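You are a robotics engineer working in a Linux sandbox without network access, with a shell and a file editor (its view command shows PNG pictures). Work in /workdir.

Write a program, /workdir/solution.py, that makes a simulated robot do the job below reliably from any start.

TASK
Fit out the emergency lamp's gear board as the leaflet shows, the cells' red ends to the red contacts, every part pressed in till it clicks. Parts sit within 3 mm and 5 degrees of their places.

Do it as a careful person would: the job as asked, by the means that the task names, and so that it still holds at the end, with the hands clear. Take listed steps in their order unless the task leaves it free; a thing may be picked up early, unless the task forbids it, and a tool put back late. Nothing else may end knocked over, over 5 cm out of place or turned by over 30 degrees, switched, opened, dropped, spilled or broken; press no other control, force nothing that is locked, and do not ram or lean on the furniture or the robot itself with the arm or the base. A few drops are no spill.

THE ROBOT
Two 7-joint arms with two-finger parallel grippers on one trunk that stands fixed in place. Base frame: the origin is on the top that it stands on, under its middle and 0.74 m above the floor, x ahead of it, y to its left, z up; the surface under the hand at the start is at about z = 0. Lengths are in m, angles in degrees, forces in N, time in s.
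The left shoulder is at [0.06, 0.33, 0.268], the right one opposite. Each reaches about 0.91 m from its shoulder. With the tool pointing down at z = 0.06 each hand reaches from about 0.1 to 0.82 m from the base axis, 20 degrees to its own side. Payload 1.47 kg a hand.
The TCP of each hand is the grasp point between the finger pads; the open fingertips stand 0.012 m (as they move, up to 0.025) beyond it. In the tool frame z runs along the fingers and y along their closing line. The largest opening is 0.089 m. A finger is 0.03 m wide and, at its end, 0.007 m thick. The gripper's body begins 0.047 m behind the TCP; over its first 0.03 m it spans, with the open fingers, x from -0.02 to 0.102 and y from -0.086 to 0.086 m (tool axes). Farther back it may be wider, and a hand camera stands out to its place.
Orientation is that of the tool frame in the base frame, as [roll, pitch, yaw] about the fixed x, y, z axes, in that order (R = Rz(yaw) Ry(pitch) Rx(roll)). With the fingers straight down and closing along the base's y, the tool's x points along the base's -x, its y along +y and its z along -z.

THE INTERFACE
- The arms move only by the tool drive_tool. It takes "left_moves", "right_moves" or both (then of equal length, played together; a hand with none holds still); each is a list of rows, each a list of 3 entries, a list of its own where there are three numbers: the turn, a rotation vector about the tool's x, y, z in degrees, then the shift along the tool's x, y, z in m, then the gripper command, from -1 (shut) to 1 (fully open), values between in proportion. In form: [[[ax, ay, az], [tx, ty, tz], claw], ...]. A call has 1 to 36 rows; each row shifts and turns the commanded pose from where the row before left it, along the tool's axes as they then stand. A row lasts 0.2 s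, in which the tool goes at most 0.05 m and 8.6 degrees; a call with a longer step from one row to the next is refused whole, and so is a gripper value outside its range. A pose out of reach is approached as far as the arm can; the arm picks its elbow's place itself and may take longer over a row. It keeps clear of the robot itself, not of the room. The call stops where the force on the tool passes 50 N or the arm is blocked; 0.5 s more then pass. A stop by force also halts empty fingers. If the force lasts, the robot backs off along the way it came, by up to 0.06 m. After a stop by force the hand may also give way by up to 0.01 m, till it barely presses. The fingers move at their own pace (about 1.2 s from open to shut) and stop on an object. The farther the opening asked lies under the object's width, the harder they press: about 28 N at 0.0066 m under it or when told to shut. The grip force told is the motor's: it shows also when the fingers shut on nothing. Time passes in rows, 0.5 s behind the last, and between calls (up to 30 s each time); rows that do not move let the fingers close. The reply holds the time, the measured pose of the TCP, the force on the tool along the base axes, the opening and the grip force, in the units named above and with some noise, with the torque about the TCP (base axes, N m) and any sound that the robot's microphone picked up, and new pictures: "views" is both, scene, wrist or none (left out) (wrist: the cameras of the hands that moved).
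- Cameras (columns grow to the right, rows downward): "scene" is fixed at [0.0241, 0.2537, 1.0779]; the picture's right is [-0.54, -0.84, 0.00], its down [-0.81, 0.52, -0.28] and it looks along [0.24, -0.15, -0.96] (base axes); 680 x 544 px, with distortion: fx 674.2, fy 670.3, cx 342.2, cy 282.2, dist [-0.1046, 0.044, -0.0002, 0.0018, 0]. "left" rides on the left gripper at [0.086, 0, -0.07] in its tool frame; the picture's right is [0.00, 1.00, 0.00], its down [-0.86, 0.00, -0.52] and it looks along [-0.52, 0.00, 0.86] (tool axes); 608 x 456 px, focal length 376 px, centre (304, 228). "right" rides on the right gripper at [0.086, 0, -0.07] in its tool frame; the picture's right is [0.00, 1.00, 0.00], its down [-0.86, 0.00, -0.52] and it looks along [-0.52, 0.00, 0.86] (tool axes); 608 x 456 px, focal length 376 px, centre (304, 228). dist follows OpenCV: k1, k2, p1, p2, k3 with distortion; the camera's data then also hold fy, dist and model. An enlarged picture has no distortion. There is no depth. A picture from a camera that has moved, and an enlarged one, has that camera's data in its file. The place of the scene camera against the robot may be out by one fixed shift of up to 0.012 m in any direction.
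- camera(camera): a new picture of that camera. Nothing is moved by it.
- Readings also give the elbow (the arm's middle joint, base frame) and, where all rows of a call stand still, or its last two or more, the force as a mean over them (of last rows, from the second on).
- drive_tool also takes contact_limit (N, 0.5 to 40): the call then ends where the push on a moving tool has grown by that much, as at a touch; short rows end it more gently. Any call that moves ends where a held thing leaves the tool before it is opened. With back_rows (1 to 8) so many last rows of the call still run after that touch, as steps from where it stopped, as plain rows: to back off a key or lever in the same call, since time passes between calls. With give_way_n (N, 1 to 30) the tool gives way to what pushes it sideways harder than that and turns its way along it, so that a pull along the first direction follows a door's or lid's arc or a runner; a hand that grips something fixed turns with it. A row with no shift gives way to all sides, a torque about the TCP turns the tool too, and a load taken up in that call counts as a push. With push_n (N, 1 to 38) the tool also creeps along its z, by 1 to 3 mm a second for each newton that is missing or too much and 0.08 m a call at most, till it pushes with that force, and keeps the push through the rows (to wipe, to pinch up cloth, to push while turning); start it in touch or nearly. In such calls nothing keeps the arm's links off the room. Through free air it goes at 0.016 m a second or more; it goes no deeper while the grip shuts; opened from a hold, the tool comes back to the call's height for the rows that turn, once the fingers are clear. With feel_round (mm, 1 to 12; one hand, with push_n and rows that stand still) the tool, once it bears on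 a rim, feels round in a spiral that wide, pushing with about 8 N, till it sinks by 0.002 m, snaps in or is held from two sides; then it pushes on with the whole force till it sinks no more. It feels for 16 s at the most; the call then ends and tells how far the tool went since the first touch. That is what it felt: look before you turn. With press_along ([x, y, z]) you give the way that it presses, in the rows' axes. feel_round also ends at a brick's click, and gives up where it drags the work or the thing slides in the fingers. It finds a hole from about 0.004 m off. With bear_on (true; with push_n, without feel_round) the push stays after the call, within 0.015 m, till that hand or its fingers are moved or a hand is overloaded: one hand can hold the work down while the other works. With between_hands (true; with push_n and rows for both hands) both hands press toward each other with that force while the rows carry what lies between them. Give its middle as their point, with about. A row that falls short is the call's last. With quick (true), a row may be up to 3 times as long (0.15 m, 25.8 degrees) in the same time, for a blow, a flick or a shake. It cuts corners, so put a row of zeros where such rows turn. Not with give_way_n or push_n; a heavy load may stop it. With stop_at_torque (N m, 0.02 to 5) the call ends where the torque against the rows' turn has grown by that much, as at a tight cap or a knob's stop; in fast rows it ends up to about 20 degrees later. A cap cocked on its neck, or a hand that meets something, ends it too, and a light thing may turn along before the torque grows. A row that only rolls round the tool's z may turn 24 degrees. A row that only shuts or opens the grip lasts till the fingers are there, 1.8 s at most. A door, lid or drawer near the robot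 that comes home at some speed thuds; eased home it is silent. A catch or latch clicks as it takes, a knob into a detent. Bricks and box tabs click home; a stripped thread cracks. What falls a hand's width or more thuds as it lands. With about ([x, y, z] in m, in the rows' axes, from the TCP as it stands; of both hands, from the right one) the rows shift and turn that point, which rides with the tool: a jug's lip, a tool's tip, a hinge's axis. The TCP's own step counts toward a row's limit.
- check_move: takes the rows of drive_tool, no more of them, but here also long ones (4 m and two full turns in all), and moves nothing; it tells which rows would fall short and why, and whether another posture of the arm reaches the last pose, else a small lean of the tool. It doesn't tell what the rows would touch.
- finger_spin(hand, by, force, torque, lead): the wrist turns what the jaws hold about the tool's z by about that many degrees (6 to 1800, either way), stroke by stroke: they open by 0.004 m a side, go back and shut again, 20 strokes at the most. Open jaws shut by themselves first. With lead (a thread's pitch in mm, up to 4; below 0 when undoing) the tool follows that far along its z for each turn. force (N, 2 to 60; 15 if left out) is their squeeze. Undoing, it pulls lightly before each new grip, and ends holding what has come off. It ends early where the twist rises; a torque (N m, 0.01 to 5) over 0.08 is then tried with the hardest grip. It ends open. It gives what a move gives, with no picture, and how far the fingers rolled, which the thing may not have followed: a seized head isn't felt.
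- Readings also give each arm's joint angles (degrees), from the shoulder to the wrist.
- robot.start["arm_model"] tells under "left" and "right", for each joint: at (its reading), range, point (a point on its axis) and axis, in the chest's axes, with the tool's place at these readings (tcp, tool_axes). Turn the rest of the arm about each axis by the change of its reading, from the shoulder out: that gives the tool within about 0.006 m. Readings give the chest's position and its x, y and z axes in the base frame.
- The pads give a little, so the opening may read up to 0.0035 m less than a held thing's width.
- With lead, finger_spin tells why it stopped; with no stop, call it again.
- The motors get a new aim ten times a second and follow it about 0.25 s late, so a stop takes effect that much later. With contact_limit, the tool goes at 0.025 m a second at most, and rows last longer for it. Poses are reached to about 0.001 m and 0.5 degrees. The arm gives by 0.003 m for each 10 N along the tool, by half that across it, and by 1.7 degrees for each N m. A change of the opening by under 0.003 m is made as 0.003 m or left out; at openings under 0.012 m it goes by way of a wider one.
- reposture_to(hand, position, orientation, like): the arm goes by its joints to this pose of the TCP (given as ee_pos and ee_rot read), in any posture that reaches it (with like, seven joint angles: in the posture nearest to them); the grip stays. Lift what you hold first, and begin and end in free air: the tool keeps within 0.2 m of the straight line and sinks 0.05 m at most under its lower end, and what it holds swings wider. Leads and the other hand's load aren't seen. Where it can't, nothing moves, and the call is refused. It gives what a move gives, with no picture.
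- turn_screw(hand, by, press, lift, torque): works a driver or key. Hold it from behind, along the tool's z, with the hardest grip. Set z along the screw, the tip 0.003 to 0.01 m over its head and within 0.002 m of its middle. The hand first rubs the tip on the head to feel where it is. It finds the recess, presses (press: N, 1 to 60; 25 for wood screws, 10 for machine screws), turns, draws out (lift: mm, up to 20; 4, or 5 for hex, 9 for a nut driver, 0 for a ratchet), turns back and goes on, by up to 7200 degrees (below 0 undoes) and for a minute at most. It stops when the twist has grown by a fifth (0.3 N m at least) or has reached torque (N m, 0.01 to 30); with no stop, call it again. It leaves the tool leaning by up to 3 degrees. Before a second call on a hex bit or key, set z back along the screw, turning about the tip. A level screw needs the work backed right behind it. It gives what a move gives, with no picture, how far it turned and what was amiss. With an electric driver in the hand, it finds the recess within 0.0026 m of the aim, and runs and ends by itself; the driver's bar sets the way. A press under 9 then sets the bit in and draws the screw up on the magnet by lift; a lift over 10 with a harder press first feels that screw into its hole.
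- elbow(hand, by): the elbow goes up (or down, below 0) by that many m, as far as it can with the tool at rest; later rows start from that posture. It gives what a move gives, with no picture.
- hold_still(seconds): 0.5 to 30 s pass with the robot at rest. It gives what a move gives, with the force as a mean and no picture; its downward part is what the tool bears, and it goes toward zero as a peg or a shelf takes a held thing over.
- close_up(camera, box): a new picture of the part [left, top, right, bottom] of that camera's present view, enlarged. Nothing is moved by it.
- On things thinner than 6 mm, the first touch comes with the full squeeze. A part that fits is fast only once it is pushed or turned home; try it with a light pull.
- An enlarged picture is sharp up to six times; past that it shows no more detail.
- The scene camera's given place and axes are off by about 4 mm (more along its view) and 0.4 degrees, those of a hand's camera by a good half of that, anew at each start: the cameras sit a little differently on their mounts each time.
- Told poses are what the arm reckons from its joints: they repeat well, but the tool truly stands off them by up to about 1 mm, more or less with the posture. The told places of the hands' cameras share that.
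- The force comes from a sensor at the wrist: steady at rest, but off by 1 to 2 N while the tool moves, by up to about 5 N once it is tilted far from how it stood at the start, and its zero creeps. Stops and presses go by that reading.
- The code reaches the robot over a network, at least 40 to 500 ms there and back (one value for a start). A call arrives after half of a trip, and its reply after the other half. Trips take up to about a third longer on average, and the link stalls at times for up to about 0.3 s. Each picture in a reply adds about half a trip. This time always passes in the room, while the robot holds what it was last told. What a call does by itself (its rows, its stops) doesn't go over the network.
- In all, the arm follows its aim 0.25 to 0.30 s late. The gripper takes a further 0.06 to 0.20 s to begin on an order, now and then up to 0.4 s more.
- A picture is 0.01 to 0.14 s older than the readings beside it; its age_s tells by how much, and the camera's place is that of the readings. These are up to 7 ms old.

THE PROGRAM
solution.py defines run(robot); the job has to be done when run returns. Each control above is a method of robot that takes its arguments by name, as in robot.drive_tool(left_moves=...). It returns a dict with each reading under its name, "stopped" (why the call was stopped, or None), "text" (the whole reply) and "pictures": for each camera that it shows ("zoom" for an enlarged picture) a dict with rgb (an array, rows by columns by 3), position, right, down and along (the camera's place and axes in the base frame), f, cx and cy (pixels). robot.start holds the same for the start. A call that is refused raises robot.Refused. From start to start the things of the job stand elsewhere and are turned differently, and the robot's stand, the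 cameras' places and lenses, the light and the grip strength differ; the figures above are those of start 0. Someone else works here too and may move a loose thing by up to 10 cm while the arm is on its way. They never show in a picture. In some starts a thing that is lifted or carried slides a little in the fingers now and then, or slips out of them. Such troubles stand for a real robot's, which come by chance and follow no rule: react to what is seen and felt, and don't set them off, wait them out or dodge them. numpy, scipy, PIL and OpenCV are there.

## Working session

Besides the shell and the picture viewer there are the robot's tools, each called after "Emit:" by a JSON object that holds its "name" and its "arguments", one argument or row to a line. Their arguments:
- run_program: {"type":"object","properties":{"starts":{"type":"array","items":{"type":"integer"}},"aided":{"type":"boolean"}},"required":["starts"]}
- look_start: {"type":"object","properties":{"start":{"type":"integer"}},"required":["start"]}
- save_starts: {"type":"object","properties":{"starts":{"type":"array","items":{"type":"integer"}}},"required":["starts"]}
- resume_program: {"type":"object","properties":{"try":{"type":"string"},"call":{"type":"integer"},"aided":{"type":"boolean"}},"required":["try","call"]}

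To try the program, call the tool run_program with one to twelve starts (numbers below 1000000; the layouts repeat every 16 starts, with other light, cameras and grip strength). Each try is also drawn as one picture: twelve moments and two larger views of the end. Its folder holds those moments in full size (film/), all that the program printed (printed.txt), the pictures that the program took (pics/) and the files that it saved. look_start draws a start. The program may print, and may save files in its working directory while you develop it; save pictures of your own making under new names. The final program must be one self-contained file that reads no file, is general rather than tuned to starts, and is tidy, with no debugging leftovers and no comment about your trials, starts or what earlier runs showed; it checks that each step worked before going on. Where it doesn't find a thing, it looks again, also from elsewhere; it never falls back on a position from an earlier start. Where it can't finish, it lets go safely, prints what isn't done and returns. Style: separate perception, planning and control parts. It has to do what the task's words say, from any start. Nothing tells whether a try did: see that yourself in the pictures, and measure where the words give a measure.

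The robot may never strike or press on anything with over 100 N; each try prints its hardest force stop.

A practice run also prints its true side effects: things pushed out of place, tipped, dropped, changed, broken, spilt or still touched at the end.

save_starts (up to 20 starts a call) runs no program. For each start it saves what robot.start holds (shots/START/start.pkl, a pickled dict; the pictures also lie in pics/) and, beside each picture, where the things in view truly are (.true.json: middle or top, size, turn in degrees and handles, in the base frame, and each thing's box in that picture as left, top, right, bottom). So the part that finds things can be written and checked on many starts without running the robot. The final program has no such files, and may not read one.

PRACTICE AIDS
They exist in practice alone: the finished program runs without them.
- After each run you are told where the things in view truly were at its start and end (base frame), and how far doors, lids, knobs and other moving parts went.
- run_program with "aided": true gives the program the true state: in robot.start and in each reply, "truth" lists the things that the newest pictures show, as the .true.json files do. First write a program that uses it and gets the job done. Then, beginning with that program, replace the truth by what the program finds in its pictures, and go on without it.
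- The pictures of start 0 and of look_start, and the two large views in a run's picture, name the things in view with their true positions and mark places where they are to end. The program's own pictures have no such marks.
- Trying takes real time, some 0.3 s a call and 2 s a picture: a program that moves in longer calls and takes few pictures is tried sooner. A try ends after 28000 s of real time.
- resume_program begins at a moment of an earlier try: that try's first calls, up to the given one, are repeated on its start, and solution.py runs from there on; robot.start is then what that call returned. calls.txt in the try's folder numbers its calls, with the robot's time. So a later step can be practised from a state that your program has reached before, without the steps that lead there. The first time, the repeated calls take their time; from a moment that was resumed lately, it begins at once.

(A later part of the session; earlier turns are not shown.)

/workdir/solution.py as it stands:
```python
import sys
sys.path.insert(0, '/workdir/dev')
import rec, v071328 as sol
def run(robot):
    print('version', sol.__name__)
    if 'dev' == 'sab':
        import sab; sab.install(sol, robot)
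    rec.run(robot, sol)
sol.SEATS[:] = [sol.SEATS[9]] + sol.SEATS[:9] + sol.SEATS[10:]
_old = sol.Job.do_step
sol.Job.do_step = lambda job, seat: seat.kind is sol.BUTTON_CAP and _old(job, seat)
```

Emit:
{"name": "run_program", "arguments": {
  "starts": [4,12,20,28,36,44],
  "aided": true
}}

```text
start 4: the program ran to its end; ended at 177 s after 86 calls; force stops 0; side effects: none; picture: runs/031_start4/film.png
truly, at the start (base frame, m): gear board middle [0.341, 0.061, 0.022], turned -89.0 degrees; charger module middle [0.335, -0.299, 0.019], turned -102.0 degrees; plug-in relay middle [0.359, -0.186, 0.019], turned -101.0 degrees; plug-in relay middle [0.261, -0.308, 0.019], turned -104.0 degrees; mains fuse middle [0.291, -0.178, 0.016], turned -100.0 degrees; battery fuse middle [0.21, -0.234, 0.016], turned -105.0 degrees; narrow terminal block middle [0.194, -0.296, 0.015], turned -98.0 degrees; medium terminal block middle [0.275, -0.244, 0.015], turned -107.0 degrees; wide terminal block middle [0.223, -0.163, 0.015], turned -97.0 degrees; battery cell middle [0.158, 0.038, 0.009], turned 90.0 degrees; battery cell middle [0.463, 0.267, 0.009], turned 9.0 degrees; battery cell middle [0.461, 0.426, 0.009], turned 19.0 degrees; cell clamp bar middle [0.271, 0.375, 0.005], turned -61.0 degrees; test button cap middle [0.146, 0.313, 0.007], turned 6.0 degrees; leaflet middle [0.594, -0.074, 0.133], turned -90.0 degrees; component tray middle [0.276, -0.24, 0.006], turned -102.0 degrees
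truly, at the end (base frame, m): gear board middle [0.341, 0.061, 0.022], turned -89.0 degrees; charger module middle [0.335, -0.299, 0.019], turned -102.0 degrees; plug-in relay middle [0.359, -0.186, 0.019], turned -101.0 degrees; plug-in relay middle [0.261, -0.308, 0.019], turned -104.0 degrees; mains fuse middle [0.291, -0.178, 0.016], turned -100.0 degrees; battery fuse middle [0.21, -0.234, 0.016], turned -105.0 degrees; narrow terminal block middle [0.194, -0.296, 0.015], turned -98.0 degrees; medium terminal block middle [0.275, -0.244, 0.015], turned -107.0 degrees; wide terminal block middle [0.223, -0.163, 0.015], turned -97.0 degrees; battery cell middle [0.158, 0.038, 0.009], turned 90.0 degrees; battery cell middle [0.463, 0.267, 0.009], turned 9.0 degrees; battery cell middle [0.461, 0.426, 0.009], turned 19.0 degrees; cell clamp bar middle [0.271, 0.375, 0.005], turned -61.0 degrees; test button cap middle [0.343, -0.036, 0.024], turned -105.0 degrees
version v071328
calls 87 real 212 cpu 43 home 1
Not done: cell, cell, cell, clamp bar, charger module, relay, relay, mains fuse, battery fuse, medium terminal block, wide terminal block, narrow terminal block

start 12: the program ran to its end; ended at 100 s after 52 calls; force stops 0; side effects: none; picture: runs/031_start12/film.png
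truly, at the start (base frame, m): gear board middle [0.204, -0.056, 0.022], turned 64.0 degrees; charger module middle [0.373, -0.394, 0.019], turned -83.0 degrees; plug-in relay middle [0.36, -0.28, 0.019], turned -83.0 degrees; plug-in relay middle [0.307, -0.427, 0.019], turned -85.0 degrees; mains fuse middle [0.293, -0.294, 0.016], turned -81.0 degrees; battery fuse middle [0.234, -0.373, 0.016], turned -87.0 degrees; medium terminal block middle [0.299, -0.361, 0.015], turned -88.0 degrees; wide terminal block middle [0.224, -0.302, 0.015], turned -78.0 degrees; battery cell middle [0.41, -0.001, 0.009], turned -177.0 degrees; battery cell middle [0.388, -0.105, 0.009], turned -175.0 degrees; battery cell middle [0.359, 0.027, 0.009], turned -23.0 degrees; cell clamp bar middle [0.357, 0.364, 0.005], turned -9.0 degrees; test button cap middle [0.118, 0.259, 0.007], turned 3.0 degrees; component tray middle [0.299, -0.357, 0.006], turned -83.0 degrees; leaflet middle [0.579, -0.128, 0.133], turned -92.0 degrees; cell rack middle [0.323, 0.149, 0.005], turned -92.0 degrees
truly, at the end (base frame, m): gear board middle [0.204, -0.056, 0.022], turned 64.0 degrees; charger module middle [0.373, -0.394, 0.019], turned -83.0 degrees; plug-in relay middle [0.36, -0.28, 0.019], turned -83.0 degrees; plug-in relay middle [0.307, -0.427, 0.019], turned -85.0 degrees; mains fuse middle [0.293, -0.294, 0.016], turned -81.0 degrees; battery fuse middle [0.234, -0.373, 0.016], turned -87.0 degrees; narrow terminal block middle [0.239, -0.437, 0.015], turned -80.0 degrees; medium terminal block middle [0.299, -0.361, 0.015], turned -88.0 degrees; wide terminal block middle [0.224, -0.302, 0.015], turned -78.0 degrees; battery cell middle [0.41, -0.001, 0.009], turned -177.0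 degrees; battery cell middle [0.388, -0.105, 0.009], turned -175.0 degrees; battery cell middle [0.359, 0.027, 0.009], turned -23.0 degrees; cell clamp bar middle [0.357, 0.364, 0.005], turned -9.0 degrees; test button cap middle [0.247, 0.031, 0.024], turned 2.0 degrees
version v071328
calls 53 real 126 cpu 16 home 1
Not done: cell, cell, cell, clamp bar, charger module, relay, relay, mains fuse, battery fuse, medium terminal block, wide terminal block, narrow terminal block

start 20: the program ran to its end; ended at 164 s after 91 calls; force stops 0; side effects: none; picture: runs/031_start20/film.png
truly, at the start (base frame, m): gear board middle [0.341, 0.061, 0.022], turned -89.0 degrees; charger module middle [0.335, -0.299, 0.019], turned -102.0 degrees; plug-in relay middle [0.359, -0.186, 0.019], turned -101.0 degrees; plug-in relay middle [0.261, -0.308, 0.019], turned -104.0 degrees; mains fuse middle [0.291, -0.178, 0.016], turned -100.0 degrees; battery fuse middle [0.21, -0.234, 0.016], turned -105.0 degrees; narrow terminal block middle [0.194, -0.296, 0.015], turned -98.0 degrees; medium terminal block middle [0.275, -0.244, 0.015], turned -107.0 degrees; wide terminal block middle [0.223, -0.163, 0.015], turned -97.0 degrees; battery cell middle [0.158, 0.038, 0.009], turned 90.0 degrees; battery cell middle [0.463, 0.267, 0.009], turned 9.0 degrees; battery cell middle [0.461, 0.426, 0.009], turned 19.0 degrees; cell clamp bar middle [0.271, 0.375, 0.005], turned -61.0 degrees; test button cap middle [0.146, 0.313, 0.007], turned 6.0 degrees; leaflet middle [0.594, -0.074, 0.133], turned -90.0 degrees; component tray middle [0.276, -0.24, 0.006], turned -102.0 degrees
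truly, at the end (base frame, m): gear board middle [0.341, 0.061, 0.022], turned -89.0 degrees; charger module middle [0.335, -0.299, 0.019], turned -102.0 degrees; plug-in relay middle [0.359, -0.186, 0.019], turned -101.0 degrees; plug-in relay middle [0.261, -0.308, 0.019], turned -104.0 degrees; mains fuse middle [0.291, -0.178, 0.016], turned -100.0 degrees; battery fuse middle [0.21, -0.234, 0.016], turned -105.0 degrees; narrow terminal block middle [0.194, -0.296, 0.015], turned -98.0 degrees; medium terminal block middle [0.275, -0.244, 0.015], turned -107.0 degrees; wide terminal block middle [0.223, -0.163, 0.015], turned -97.0 degrees; battery cell middle [0.158, 0.038, 0.009], turned 90.0 degrees; battery cell middle [0.463, 0.267, 0.009], turned 9.0 degrees; battery cell middle [0.461, 0.426, 0.009], turned 19.0 degrees; cell clamp bar middle [0.271, 0.375, 0.005], turned -61.0 degrees; test button cap middle [0.343, -0.036, 0.024], turned -11.0 degrees
version v071328
calls 92 real 188 cpu 26 home 1
Not done: cell, cell, cell, clamp bar, charger module, relay, relay, mains fuse, battery fuse, medium terminal block, wide terminal block, narrow terminal block

start 28: the program ran to its end; ended at 204 s after 103 calls; force stops 0; side effects: none; picture: runs/031_start28/film.png
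truly, at the start (base frame, m): gear board middle [0.204, -0.056, 0.022], turned 64.0 degrees; charger module middle [0.373, -0.394, 0.019], turned -83.0 degrees; plug-in relay middle [0.36, -0.28, 0.019], turned -83.0 degrees; plug-in relay middle [0.307, -0.427, 0.019], turned -85.0 degrees; mains fuse middle [0.293, -0.294, 0.016], turned -81.0 degrees; battery fuse middle [0.234, -0.373, 0.016], turned -87.0 degrees; narrow terminal block middle [0.239, -0.437, 0.015], turned -80.0 degrees; medium terminal block middle [0.299, -0.361, 0.015], turned -88.0 degrees; wide terminal block middle [0.224, -0.302, 0.015], turned -78.0 degrees; battery cell middle [0.41, -0.001, 0.009], turned -177.0 degrees; battery cell middle [0.388, -0.105, 0.009], turned -175.0 degrees; battery cell middle [0.359, 0.027, 0.009], turned -23.0 degrees; cell clamp bar middle [0.358, 0.364, 0.005], turned -9.0 degrees; test button cap middle [0.118, 0.259, 0.007], turned 3.0 degrees; component tray middle [0.299, -0.357, 0.006], turned -83.0 degrees; leaflet middle [0.579, -0.128, 0.133], turned -92.0 degrees
truly, at the end (base frame, m): gear board middle [0.204, -0.056, 0.022], turned 64.0 degrees; charger module middle [0.373, -0.394, 0.019], turned -83.0 degrees; plug-in relay middle [0.36, -0.28, 0.019], turned -83.0 degrees; plug-in relay middle [0.307, -0.427, 0.019], turned -85.0 degrees; mains fuse middle [0.293, -0.294, 0.016], turned -81.0 degrees; battery fuse middle [0.234, -0.373, 0.016], turned -87.0 degrees; narrow terminal block middle [0.239, -0.437, 0.015], turned -80.0 degrees; medium terminal block middle [0.299, -0.361, 0.015], turned -88.0 degrees; wide terminal block middle [0.224, -0.302, 0.015], turned -78.0 degrees; battery cell middle [0.388, -0.105, 0.009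], turned -175.0 degrees; battery cell middle [0.359, 0.027, 0.009], turned -23.0 degrees; cell clamp bar middle [0.358, 0.364, 0.005], turned -9.0 degrees; test button cap middle [0.247, 0.031, 0.024], turned 79.0 degrees
version v071328
calls 104 real 248 cpu 47 home 1
button cap: the left arm refused a move. | button cap: the left arm refused a move. | Not done: cell, cell, cell, clamp bar, charger module, relay, relay, mains fuse, battery fuse, medium terminal block, wide terminal block, narrow terminal block

start 36: the program ran to its end; ended at 105 s after 57 calls; force stops 0; side effects: none; picture: runs/031_start36/film.png
truly, at the start (base frame, m): gear board middle [0.341, 0.061, 0.022], turned -89.0 degrees; charger module middle [0.335, -0.298, 0.019], turned -102.0 degrees; plug-in relay middle [0.359, -0.186, 0.019], turned -101.0 degrees; plug-in relay middle [0.261, -0.308, 0.019], turned -104.0 degrees; mains fuse middle [0.291, -0.178, 0.016], turned -100.0 degrees; battery fuse middle [0.21, -0.234, 0.016], turned -105.0 degrees; narrow terminal block middle [0.194, -0.296, 0.015], turned -98.0 degrees; medium terminal block middle [0.275, -0.244, 0.015], turned -107.0 degrees; wide terminal block middle [0.223, -0.163, 0.015], turned -97.0 degrees; battery cell middle [0.158, 0.038, 0.009], turned 90.0 degrees; battery cell middle [0.463, 0.267, 0.009], turned 9.0 degrees; battery cell middle [0.461, 0.426, 0.009], turned 19.0 degrees; cell clamp bar middle [0.271, 0.375, 0.005], turned -61.0 degrees; test button cap middle [0.146, 0.313, 0.007], turned 6.0 degrees; cell rack middle [0.31, 0.265, 0.005], turned -90.0 degrees; leaflet middle [0.594, -0.073, 0.133], turned -90.0 degrees
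truly, at the end (base frame, m): gear board middle [0.341, 0.061, 0.022], turned -89.0 degrees; charger module middle [0.335, -0.298, 0.019], turned -102.0 degrees; plug-in relay middle [0.359, -0.186, 0.019], turned -101.0 degrees; plug-in relay middle [0.261, -0.308, 0.019], turned -104.0 degrees; mains fuse middle [0.291, -0.178, 0.016], turned -100.0 degrees; battery fuse middle [0.21, -0.234, 0.016], turned -105.0 degrees; narrow terminal block middle [0.194, -0.296, 0.015], turned -98.0 degrees; medium terminal block middle [0.275, -0.244, 0.015], turned -107.0 degrees; wide terminal block middle [0.223, -0.163, 0.015], turned -97.0 degrees; battery cell middle [0.158, 0.038, 0.009], turned 90.0 degrees; battery cell middle [0.463, 0.267, 0.009], turned 9.0 degrees; battery cell middle [0.461, 0.426, 0.009], turned 19.0 degrees; cell clamp bar middle [0.271, 0.375, 0.005], turned -61.0 degrees; test button cap middle [0.343, -0.036, 0.024], turned -111.0 degrees
version v071328
calls 58 real 126 cpu 16 home 1
Not done: cell, cell, cell, clamp bar, charger module, relay, relay, mains fuse, battery fuse, medium terminal block, wide terminal block, narrow terminal block

start 44: the program ran to its end; ended at 134 s after 68 calls; force stops 0; side effects: none; picture: runs/031_start44/film.png
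truly, at the start (base frame, m): gear board middle [0.204, -0.056, 0.022], turned 64.0 degrees; charger module middle [0.373, -0.394, 0.019], turned -83.0 degrees; plug-in relay middle [0.36, -0.28, 0.019], turned -83.0 degrees; plug-in relay middle [0.307, -0.427, 0.019], turned -85.0 degrees; mains fuse middle [0.293, -0.294, 0.016], turned -81.0 degrees; battery fuse middle [0.234, -0.373, 0.016], turned -87.0 degrees; narrow terminal block middle [0.239, -0.437, 0.015], turned -80.0 degrees; medium terminal block middle [0.299, -0.361, 0.015], turned -88.0 degrees; wide terminal block middle [0.224, -0.302, 0.015], turned -78.0 degrees; battery cell middle [0.41, -0.001, 0.009], turned -177.0 degrees; battery cell middle [0.388, -0.105, 0.009], turned -175.0 degrees; battery cell middle [0.359, 0.027, 0.009], turned -23.0 degrees; cell clamp bar middle [0.358, 0.364, 0.005], turned -9.0 degrees; test button cap middle [0.118, 0.259, 0.007], turned 3.0 degrees; leaflet middle [0.579, -0.128, 0.133], turned -92.0 degrees; component tray middle [0.299, -0.357, 0.006], turned -83.0 degrees
truly, at the end (base frame, m): gear board middle [0.204, -0.057, 0.022], turned 64.0 degrees; charger module middle [0.373, -0.394, 0.019], turned -83.0 degrees; plug-in relay middle [0.36, -0.28, 0.019], turned -83.0 degrees; plug-in relay middle [0.307, -0.427, 0.019], turned -85.0 degrees; mains fuse middle [0.293, -0.294, 0.016], turned -81.0 degrees; battery fuse middle [0.234, -0.373, 0.016], turned -87.0 degrees; narrow terminal block middle [0.239, -0.437, 0.015], turned -80.0 degrees; medium terminal block middle [0.299, -0.361, 0.015], turned -88.0 degrees; wide terminal block middle [0.224, -0.302, 0.015], turned -78.0 degrees; battery cell middle [0.41, -0.001, 0.009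], turned -177.0 degrees; battery cell middle [0.388, -0.105, 0.009], turned -175.0 degrees; battery cell middle [0.359, 0.027, 0.009], turned -23.0 degrees; cell clamp bar middle [0.358, 0.364, 0.005], turned -9.0 degrees; test button cap middle [0.247, 0.031, 0.024], turned -1.0 degrees
version v071328
calls 69 real 155 cpu 21 home 1
Not done: cell, cell, cell, clamp bar, charger module, relay, relay, mains fuse, battery fuse, medium terminal block, wide terminal block, narrow terminal block
```

```bash
cd /workdir && ls src dev runs | head -100 && wc -l src/* && cat build.sh
```

```text
dev:
__pycache__
_a.py
_e.py
a.py
arm_ov.py
boardfit.py
cal_board.py
cal_parts.py
cal_parts2.py
calib.py
calls.py
cols.py
e1.py
e2.py
ed.py
fit0.py
flib.py
g10.py
g11.py
g12.py
g2.py
g3.py
g4.py
g5.py
g6.py
g7.py
g8.py
g9.py
grab.py
grabf.py
guard.py
he.py
mkcase.py
mont.py
ortho.py
plib.py
rec.py
rect.py
rp.py
sab.py
sab026.py
show.py
sol.py
t1.py
t10.py
t11.py
t12.py
t13.py
t14.py
t15.py
t16.py
t17.py
t18.py
t19.py
t2.py
t20.py
t21.py
t22.py
t3.py
t4.py
t5.py
t6.py
t7.py
t8.py
t9.py
truths.py
v010907.py
v013144.py
v021343.py
v032418.py
v055422.py
v071328.py
vexp.py
vlib.py
vprobe.py
wb.py
xlib.py

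runs:
002_start4
003_start4
004_start4
005_start4
006_start4
007_start4
009_start14
010_start14
011_start14
012_start14
013_start14
014_start14
015_start14
016_start6
017_start9
018_start14
019_start14
020_start14
021_start14
022_start1
   188 src/10_geometry.py
   191 src/20_product.py
   496 src/30_perception.py
   125 src/33_fallen.py
   213 src/35_bench.py
   143 src/40_robot.py
   409 src/45_planner.py
   194 src/50_control.py
   371 src/60_job.py
  2330 total
#!/bin/bash
# ./build.sh: dev/sol.py only; dev: recording wrapper as solution.py; final: stripped single file
cd /workdir; cat src/*.py > dev/sol.py
cat >> dev/sol.py <<'EOT'

NOTE = None
def note(*a): print("  ", len(NOTE.log) - 1 if NOTE else "", *a, file=getattr(NOTE, "__dict__", {}).get("notes"), flush=True)
def diff(a, b): return (pose_step(inverse(a) @ b) / leeway(1, 1, 1, 1)).round(1)
EOT
if [ "$1" == "final" ]; then cat src/*.py | grep -v '^ *note(' > solution.py; fi
if [ "$1" == "dev" ] || [ "$1" == "sab" ]; then
V=dev/v$(date +%H%M%S).py; cp dev/sol.py $V
cat > solution.py <<EOT
import sys
sys.path.insert(0, '/workdir/dev')
import rec, $(basename $V .py) as sol
def run(robot):
    print('version', sol.__name__)
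    if '$1' == 'sab':
        import sab; sab.install(sol, robot)
    rec.run(robot, sol)
EOT
fi
```

```bash
cd /workdir && cat src/60_job.py
```

```text
# =============================================================================
# The job
# =============================================================================

TRIES_PER_STEP = 20
VIEWS_PER_SEARCH, SEARCHES_PER_STEP = 20, 5
MOST_PRESSES = 3
HOVER = 6 * MM  # over the height at which a part may first meet the board
AIM_OFFSETS = np.array([0, 0, 1.5, -1.5]) * MM  # along the pads, where a held part's place is least sure
WIGGLE_RADII = np.array([1.8, 2.6, 3.4]) * MM
FIRM_PUSH, GENTLE_PUSH = 40, 12  # newtons


class Job:
    """Works through the leaflet's steps, trying a step afresh whenever something goes wrong in it."""

    def __init__(self, robot):
        self.arms = [Arm(robot, side) for side in SIDES]
        self.bench = Bench([np.zeros(3)] + [arm.chain.shoulder for arm in self.arms])
        self.planner = Planner(self.bench, self.arms, robot.start["pictures"]["scene"]["position"])
        self.active = self.arms[0]  # the arm that moved last
        self.in_seat = False        # the present step's part lies in its seat
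        self.may_detour = True      # it has not been set down for a better grasp yet
        self.lost = None            # it may lie anyhow near this pose
        self.clicks_before = 0
        self.silent_presses = 0
        self.vain_searches = 0

    @property
    def clicked(self):
        return sum(arm.clicks for arm in self.arms) > self.clicks_before

    def run(self):
        for arm in self.arms:
            self.bench.take_in(arm.first_view(), self.planner.robot_balls(arm))
        for number, seat in enumerate(SEATS, 1):
            if not self.do_step(seat):
                print("Not done:", ", ".join(left.kind.name for left in SEATS[number - 1:]))
                break
            print(f"{number}. The {seat.kind.name} is home.")
        self.withdraw()

    def withdraw(self):
        """Sets down what is still held and takes the hands away."""
        for _ in range(3):
            try:
                self.free_hands()
                self.park(self.active)
                return
            except Setback as setback:
                print(f"Setback in withdrawing: {setback}.")

    def do_step(self, seat):
        self.in_seat, self.may_detour, self.lost = False, True, None
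        self.silent_presses = self.vain_searches = 0
        self.clicks_before = sum(arm.clicks for arm in self.arms)
        for _ in range(TRIES_PER_STEP):
            try:
                self.free_hands()
                self.find_board()
                if not self.in_seat:
                    self.bring(seat)
                if self.in_seat:
                    self.press_home(seat)
                    self.bench.note_step_done()
                    return True
            except Setback as setback:
                print(f"Setback with the {seat.kind.name}: {setback}.")
                note("at")
                if isinstance(setback, Dropped):
                    self.lose(setback.thing)
            if self.vain_searches >= SEARCHES_PER_STEP:
                break
        return False

    def lose(self, thing):
        """Notes that the present step's part may lie anyhow near where it last was."""
        self.bench.give_up(thing)
        self.lost, self.in_seat, self.may_detour = thing, False, True

    # ----- getting about and looking -----

    def park(self, arm):
        if arm.at_work:
            arm.rise()
            arm.travel(self.planner.route(arm, self.planner.parked[arm]))
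            arm.at_work = False

    def go(self, arm, joints):
        self.park(self.planner.other(arm))
        self.active, arm.at_work = arm, True
        arm.rise()
        if joint_travel(arm.joints, joints) > 0.5 * DEG:
            arm.travel(self.planner.route(arm, joints))

    def look(self, arm, busy_with=()):
        view = arm.look()
        self.bench.take_in(view, self.planner.robot_balls(arm), busy_with)
        return view

    def board(self):
        """The board, as the last view has shown it."""
        if not self.bench.board:
            raise Setback("the board has moved")
        return self.bench.board

    def search(self, found, interest=1.0):
        """Looks where the bench has been seen least, till something is found. Tells whether it was."""
        for _ in range(VIEWS_PER_SEARCH):
            choice = not found() and self.planner.search_view(self.bench.worth_searching() * interest)
            if not choice:
                break
            arm, joints = choice
            self.go(arm, joints)
            arm.set_opening(FULL_OPENING)
            self.look(arm)
            note("search", arm.side, [(t.kind.name[:4], round(float(t.trust), 1)) for t in self.bench.loose if t.kind is SEATS[self.bench.steps_done].kind])
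        self.vain_searches += not found()
        return bool(found())

    def find_board(self):
        if not self.bench.leaflet_seen and self.bench.steps_done == 0:
            self.search(lambda: self.bench.leaflet_seen, nearness([0.45, 0, 0], [0.1, 0.35, 1]))
        if not self.search(lambda: self.bench.board, nearness([0.28, 0, 0], 0.25)):
            raise Setback("the board is nowhere to be seen")

    def calibrate(self, arm):
        """Finds how the arm's camera truly sits, by looking at the board from three sides."""
        if arm.calibrated:
            return
        sightings = []
        for joints in self.planner.views_round(arm, self.bench.board.place, 0.26):
            self.go(arm, joints)
            arm.set_opening(FULL_OPENING)
            view = self.look(arm)
            sightings.append((view, self.board()))
        if len(sightings) == 3:
            result = calibrated(sightings)
            if not result:
                raise Setback("the views of the board don't agree")
            arm.mount, self.bench.board = result
            note("mount", diff(CAMERA_MOUNT, arm.mount))
        arm.calibrated = True

    # ----- fetching a part -----

    def bring(self, seat):
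        """Takes a part to its seat, or to where it can be grasped better."""
        fallen = self.lost and self.find_fallen()
        if fallen and self.bench.lies_in(seat, fallen) and self.silent_presses < MOST_PRESSES:
            self.bench.remove(fallen)
            self.in_seat = True
            return
        transfer = self.line_up(seat, fallen)
        self.pick_up(transfer)
        self.go(transfer.arm, transfer.over_goal)
        if transfer.to_seat:
            self.put_in(transfer.arm, seat)
        else:
            self.set_down(transfer.arm, transfer.goal)
            self.may_detour = False

    def find_fallen(self):
        """Looks from several sides at where the part was lost. Gives the part, or None."""
        lost, target = self.lost, self.lost.place * [1, 1, 0] + [0, 0, 0.02]
        self.bench.remove(lost)
        rounds = {arm: self.planner.views_round(arm, target, 0.22) for arm in self.arms}
        arm = max(self.arms, key=lambda arm: len(rounds[arm]) + 0.5 * (arm is self.active))
        self.calibrate(arm)
        views = []
        for joints in rounds[arm]:
            self.go(arm, joints)
            arm.set_opening(FULL_OPENING)
            views.append(self.look(arm, [lost]))
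        self.board()
        self.lost = None
        fallen = self.bench.take_in_fallen(views, lost) if views else None
        note("found", lost.kind.name, (lost.place / MM).round(), fallen and ((fallen.place / MM).round(1), round(tilt_of(fallen.pose) / DEG), round(fallen.trust, 2)))
        return fallen

    def find_part(self, kind):
        """Searches the bench till a part of this kind is known; failing that, picks a place for a closer look."""
        if not self.search(lambda: self.bench.parts(kind) and self.bench.board):
            missing, self.bench.missing = self.bench.missing, None
            if not missing and self.bench.board:
                missing = Thing(kind, self.bench.board.pose @ shift(self.planner.random.choice([-0.06, 0.06])))
            if missing:
                self.lose(replace(missing, kind=kind))
                self.bench.missing = None
            raise Setback("it is nowhere to be seen")

    def line_up(self, seat, fallen):
        """Goes over a part and plans anew by what shows there, till a hand is over its grasp.

        A fallen part is known better from its several views, so the hand goes for it at once.
        """
        earlier = list(self.bench.loose)
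        for _ in range(6):
            self.find_part(seat.kind)
            things = [fallen] if fallen else self.bench.parts(seat.kind)
            transfer = TransferSearch(self.planner, seat).best(things, self.may_detour)
            if not transfer:
                for thing in things:
                    self.bench.give_up(thing)
                raise Setback("no grasp reaches it")
            arm, thing = transfer.arm, transfer.grasp.thing
            if thing not in earlier and arm.is_near(transfer.entry) and arm.is_in(transfer.over_part):
                return transfer
            note("plan", arm.side, (thing.place / MM).round(), (transfer.over_part / DEG).round(), round(transfer.cost, 1))
            self.calibrate(arm)
            self.go(arm, transfer.over_part)
            arm.set_opening(transfer.opening)
            if fallen:
                return transfer
            earlier, expected = list(self.bench.loose), replace(thing)
            self.look(arm)
            if not any(other not in earlier and other.overlaps(thing) for other in self.bench.parts(seat.kind)):
                note("not there", round(expected.trust, 2))
                self.bench.give_up(thing)
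                if expected.trust < 0.6:
                    self.bench.mirages.append(expected)
        raise Setback("it can't be made out")

    def pick_up(self, transfer):
        arm, grasp, thing = transfer.arm, transfer.grasp, transfer.grasp.thing
        note("pick", arm.side, (thing.place / MM).round(1), round(heading_of(thing.pose) / DEG), round(tilt_of(thing.pose) / DEG), round(thing.trust, 2), "lean", round(grasp.lean / DEG), "cost", round(transfer.cost, 1), transfer.to_seat)
        arm.move(at_carry_height(transfer.entry, transfer.opening))
        arm.set_opening(transfer.opening)
        self.planner.failed_grasps.append(grasp.pose)
        if not thing.stands_upright:
            self.lost = thing
        seen = self.grip(transfer)
        self.planner.failed_grasps.pop()
        self.bench.remove(thing)
        self.lost = None
        arm.load = replace(seen, pose=between_pads(inverse(arm.pose) @ seen.pose, inverse(grasp.hold)))
        arm.rise()

    def grip(self, transfer):
        """Goes down round the part and shuts the fingers on it. Gives the part as it was seen between them."""
        arm, grasp, thing = transfer.arm, transfer.grasp, transfer.grasp.thing
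        arm.slide_to(transfer.entry, grasp.pose)
        seen = part_in(arm.look_closely(thing.corners), thing, self.bench.things_besides(thing))
        if seen.trust < 0.45 or (np.abs((seen.place - thing.place) @ arm.pose[:3, :3]) > np.array([6, 3, 4]) * MM).any():
            raise Setback("it is not between the fingers")
        arm.set_opening(SHUT)
        if not -4 * MM < arm.width - grasp.width < 1.5 * MM:
            width = arm.width
            arm.set_opening(transfer.opening)
            raise Setback(f"the fingers closed to {width / MM:.1f} mm, not to {grasp.width / MM:.1f} mm")
        return seen

    def set_down(self, arm, goal):
        arm.move(goal @ inverse(arm.load.pose), stride=3 * MM, contact=3)
        thing = arm.let_go()
        self.bench.give_up(thing)
        arm.set_opening(min(arm.width + 10 * MM, FULL_OPENING))
        arm.rise()
        self.look(arm)
        if not any(part.stands_upright and norm(part.place - thing.place) < 30 * MM for part in self.bench.parts(thing.kind)):
            self.lost = thing

    def free_hands(self):
        """Sets a part that is still in the fingers down on bare table."""
        arm = self.active
        if arm.load:
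            goal, joints = self.planner.resting_place(arm)
            self.go(arm, joints)
            self.set_down(arm, goal)

    # ----- putting it in -----

    def tool_at_seat(self, arm, seat):
        return upright_over(self.board().pose @ seat.pose, arm.held) @ inverse(arm.load.pose)

    def put_in(self, arm, seat):
        """Lowers the held part till its seat guides it, and lets go of it there."""
        for offset in AIM_OFFSETS:
            self.hold_over(arm, seat)
            target = self.sight_seat(arm, seat)
            if self.lower_in(arm, seat, shift(*offset * target[:3, 0] * [1, 1, 0]) @ target):
                arm.let_go()
                self.in_seat, self.silent_presses = True, 0
                return
            arm.rise()
        raise Setback("it doesn't go into its seat")

    def lower_in(self, arm, seat, target):
        """Goes down toward the target, with ever wider wiggles where the part catches. Tells whether it is in."""
        kind = seat.kind
        arm.move(raised(target, kind.lead_in + HOVER / 2), contact=6)
        arm.move(raised(target, kind.let_go_at), stride=2 * MM, contact=4)
        note("touch", diff(target, arm.pose), arm.force)
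        if arm.height_over(target) > kind.lead_in + 4 * MM:
            self.lost = Thing(kind, self.bench.board.pose @ seat.pose)
            raise Setback("something lies in its way")
        for radius in WIGGLE_RADII:
            caught_at = arm.height_over(target)
            if self.clicked or not kind.guided_from < caught_at < kind.lead_in + 1.5 * MM:
                break
            arm.wiggle(radius)
            note("wiggled", diff(target, arm.pose), arm.force)
            if kind.guided_from < arm.height_over(target) < caught_at - 1 * MM:
                arm.move(raised(arm.aim, kind.let_go_at - arm.height_over(target)), stride=1 * MM, contact=4)
                note("on", diff(target, arm.pose), arm.force)
        return self.clicked or arm.height_over(target) <= kind.guided_from

    def hold_over(self, arm, seat):
        """Brings the held part over its seat, by what a view of both shows."""
        for _ in range(3):
            arm.load = load_in(self.look(arm, [arm.held]), arm.load)
            target = raised(self.tool_at_seat(arm, seat), seat.kind.let_go_at)
            joints = self.planner.posture_over(arm, target)
            if arm.is_near(target) and arm.is_in(joints):
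                break
            self.go(arm, joints)
        arm.move(at_carry_height(target, arm.width, arm.load))

    def sight_seat(self, arm, seat):
        """Takes a close view of the held part from just over its seat. Gives the tool's pose that has it home."""
        corners = seat.kind.shape.corners
        arm.move(raised(self.tool_at_seat(arm, seat), seat.kind.lead_in + HOVER), stride=5 * MM, contact=4)
        surroundings = apply(self.bench.board.pose @ seat.pose, corners + np.sign(corners) * [12 * MM, 12 * MM, 0])
        view = arm.look_closely(np.r_[apply(arm.held.pose, corners), surroundings])
        arm.load = load_in(view, arm.load)
        board = fit([view], self.bench.board, leeway(1, 0.3, 0.15, 0.3), 2 * MM, [arm.held])
        note("board", round(board.trust, 2), diff(self.bench.board.pose, board.pose))
        if board.trust < 0.5:
            self.bench.lose_board()
            raise Setback("the board has moved")
        self.bench.board = board
        return self.tool_at_seat(arm, seat)

    def press_home(self, seat):
        """Presses the part with the shut fingertips till it clicks, and checks where it sits."""
        def seated():
            return Thing(seat.kind, self.board().pose @ seat.pose)

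        top = apply(seated().pose, [0, 0, seat.kind.shape.size[2] / 2])
        arm, tool, joints = self.planner.press_posture(self.active, top)
        self.go(arm, joints)
        arm.set_opening(SHUT)
        before = seated()
        self.look(arm, [before])
        if gap_between(seated().pose, before.pose)[0] > 12 * MM:
            raise Setback("the board has moved")
        tool = shift(*(seated().place - before.place)) @ tool
        arm.move(raised(tool, 14 * MM))
        arm.move(raised(tool, -3 * MM), stride=4 * MM, contact=3)
        height = arm.height_over(tool)
        note("top", round(height / MM, 1))
        if -2 * MM < height < seat.kind.guided_from + 2 * MM:
            arm.press(GENTLE_PUSH if self.clicked else FIRM_PUSH, height + 4 * MM)
        height = arm.height_over(tool)
        arm.rise(10 * MM)
        view = self.look(arm, [seated()])
        seen = fit([view], seated(), leeway(1, 0.5, 1, 2), 2 * MM, [self.bench.board])
        note("check", round(seen.trust, 2), diff(seated().pose, seen.pose), round(height / MM, 1), self.clicked)
        if self.clicked:
            return
        self.silent_presses += 1
        in_place = seen.trust > 0.6 and norm(seen.place - seated().place) < 2 * MM
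        if not in_place or self.silent_presses >= MOST_PRESSES and abs(height) > 1 * MM:
            self.lose(seated())
            raise Setback("it is not in its seat")
        if self.silent_presses < MOST_PRESSES:
            raise Setback("it has not clicked")


def run(robot):
    Job(robot).run()
```

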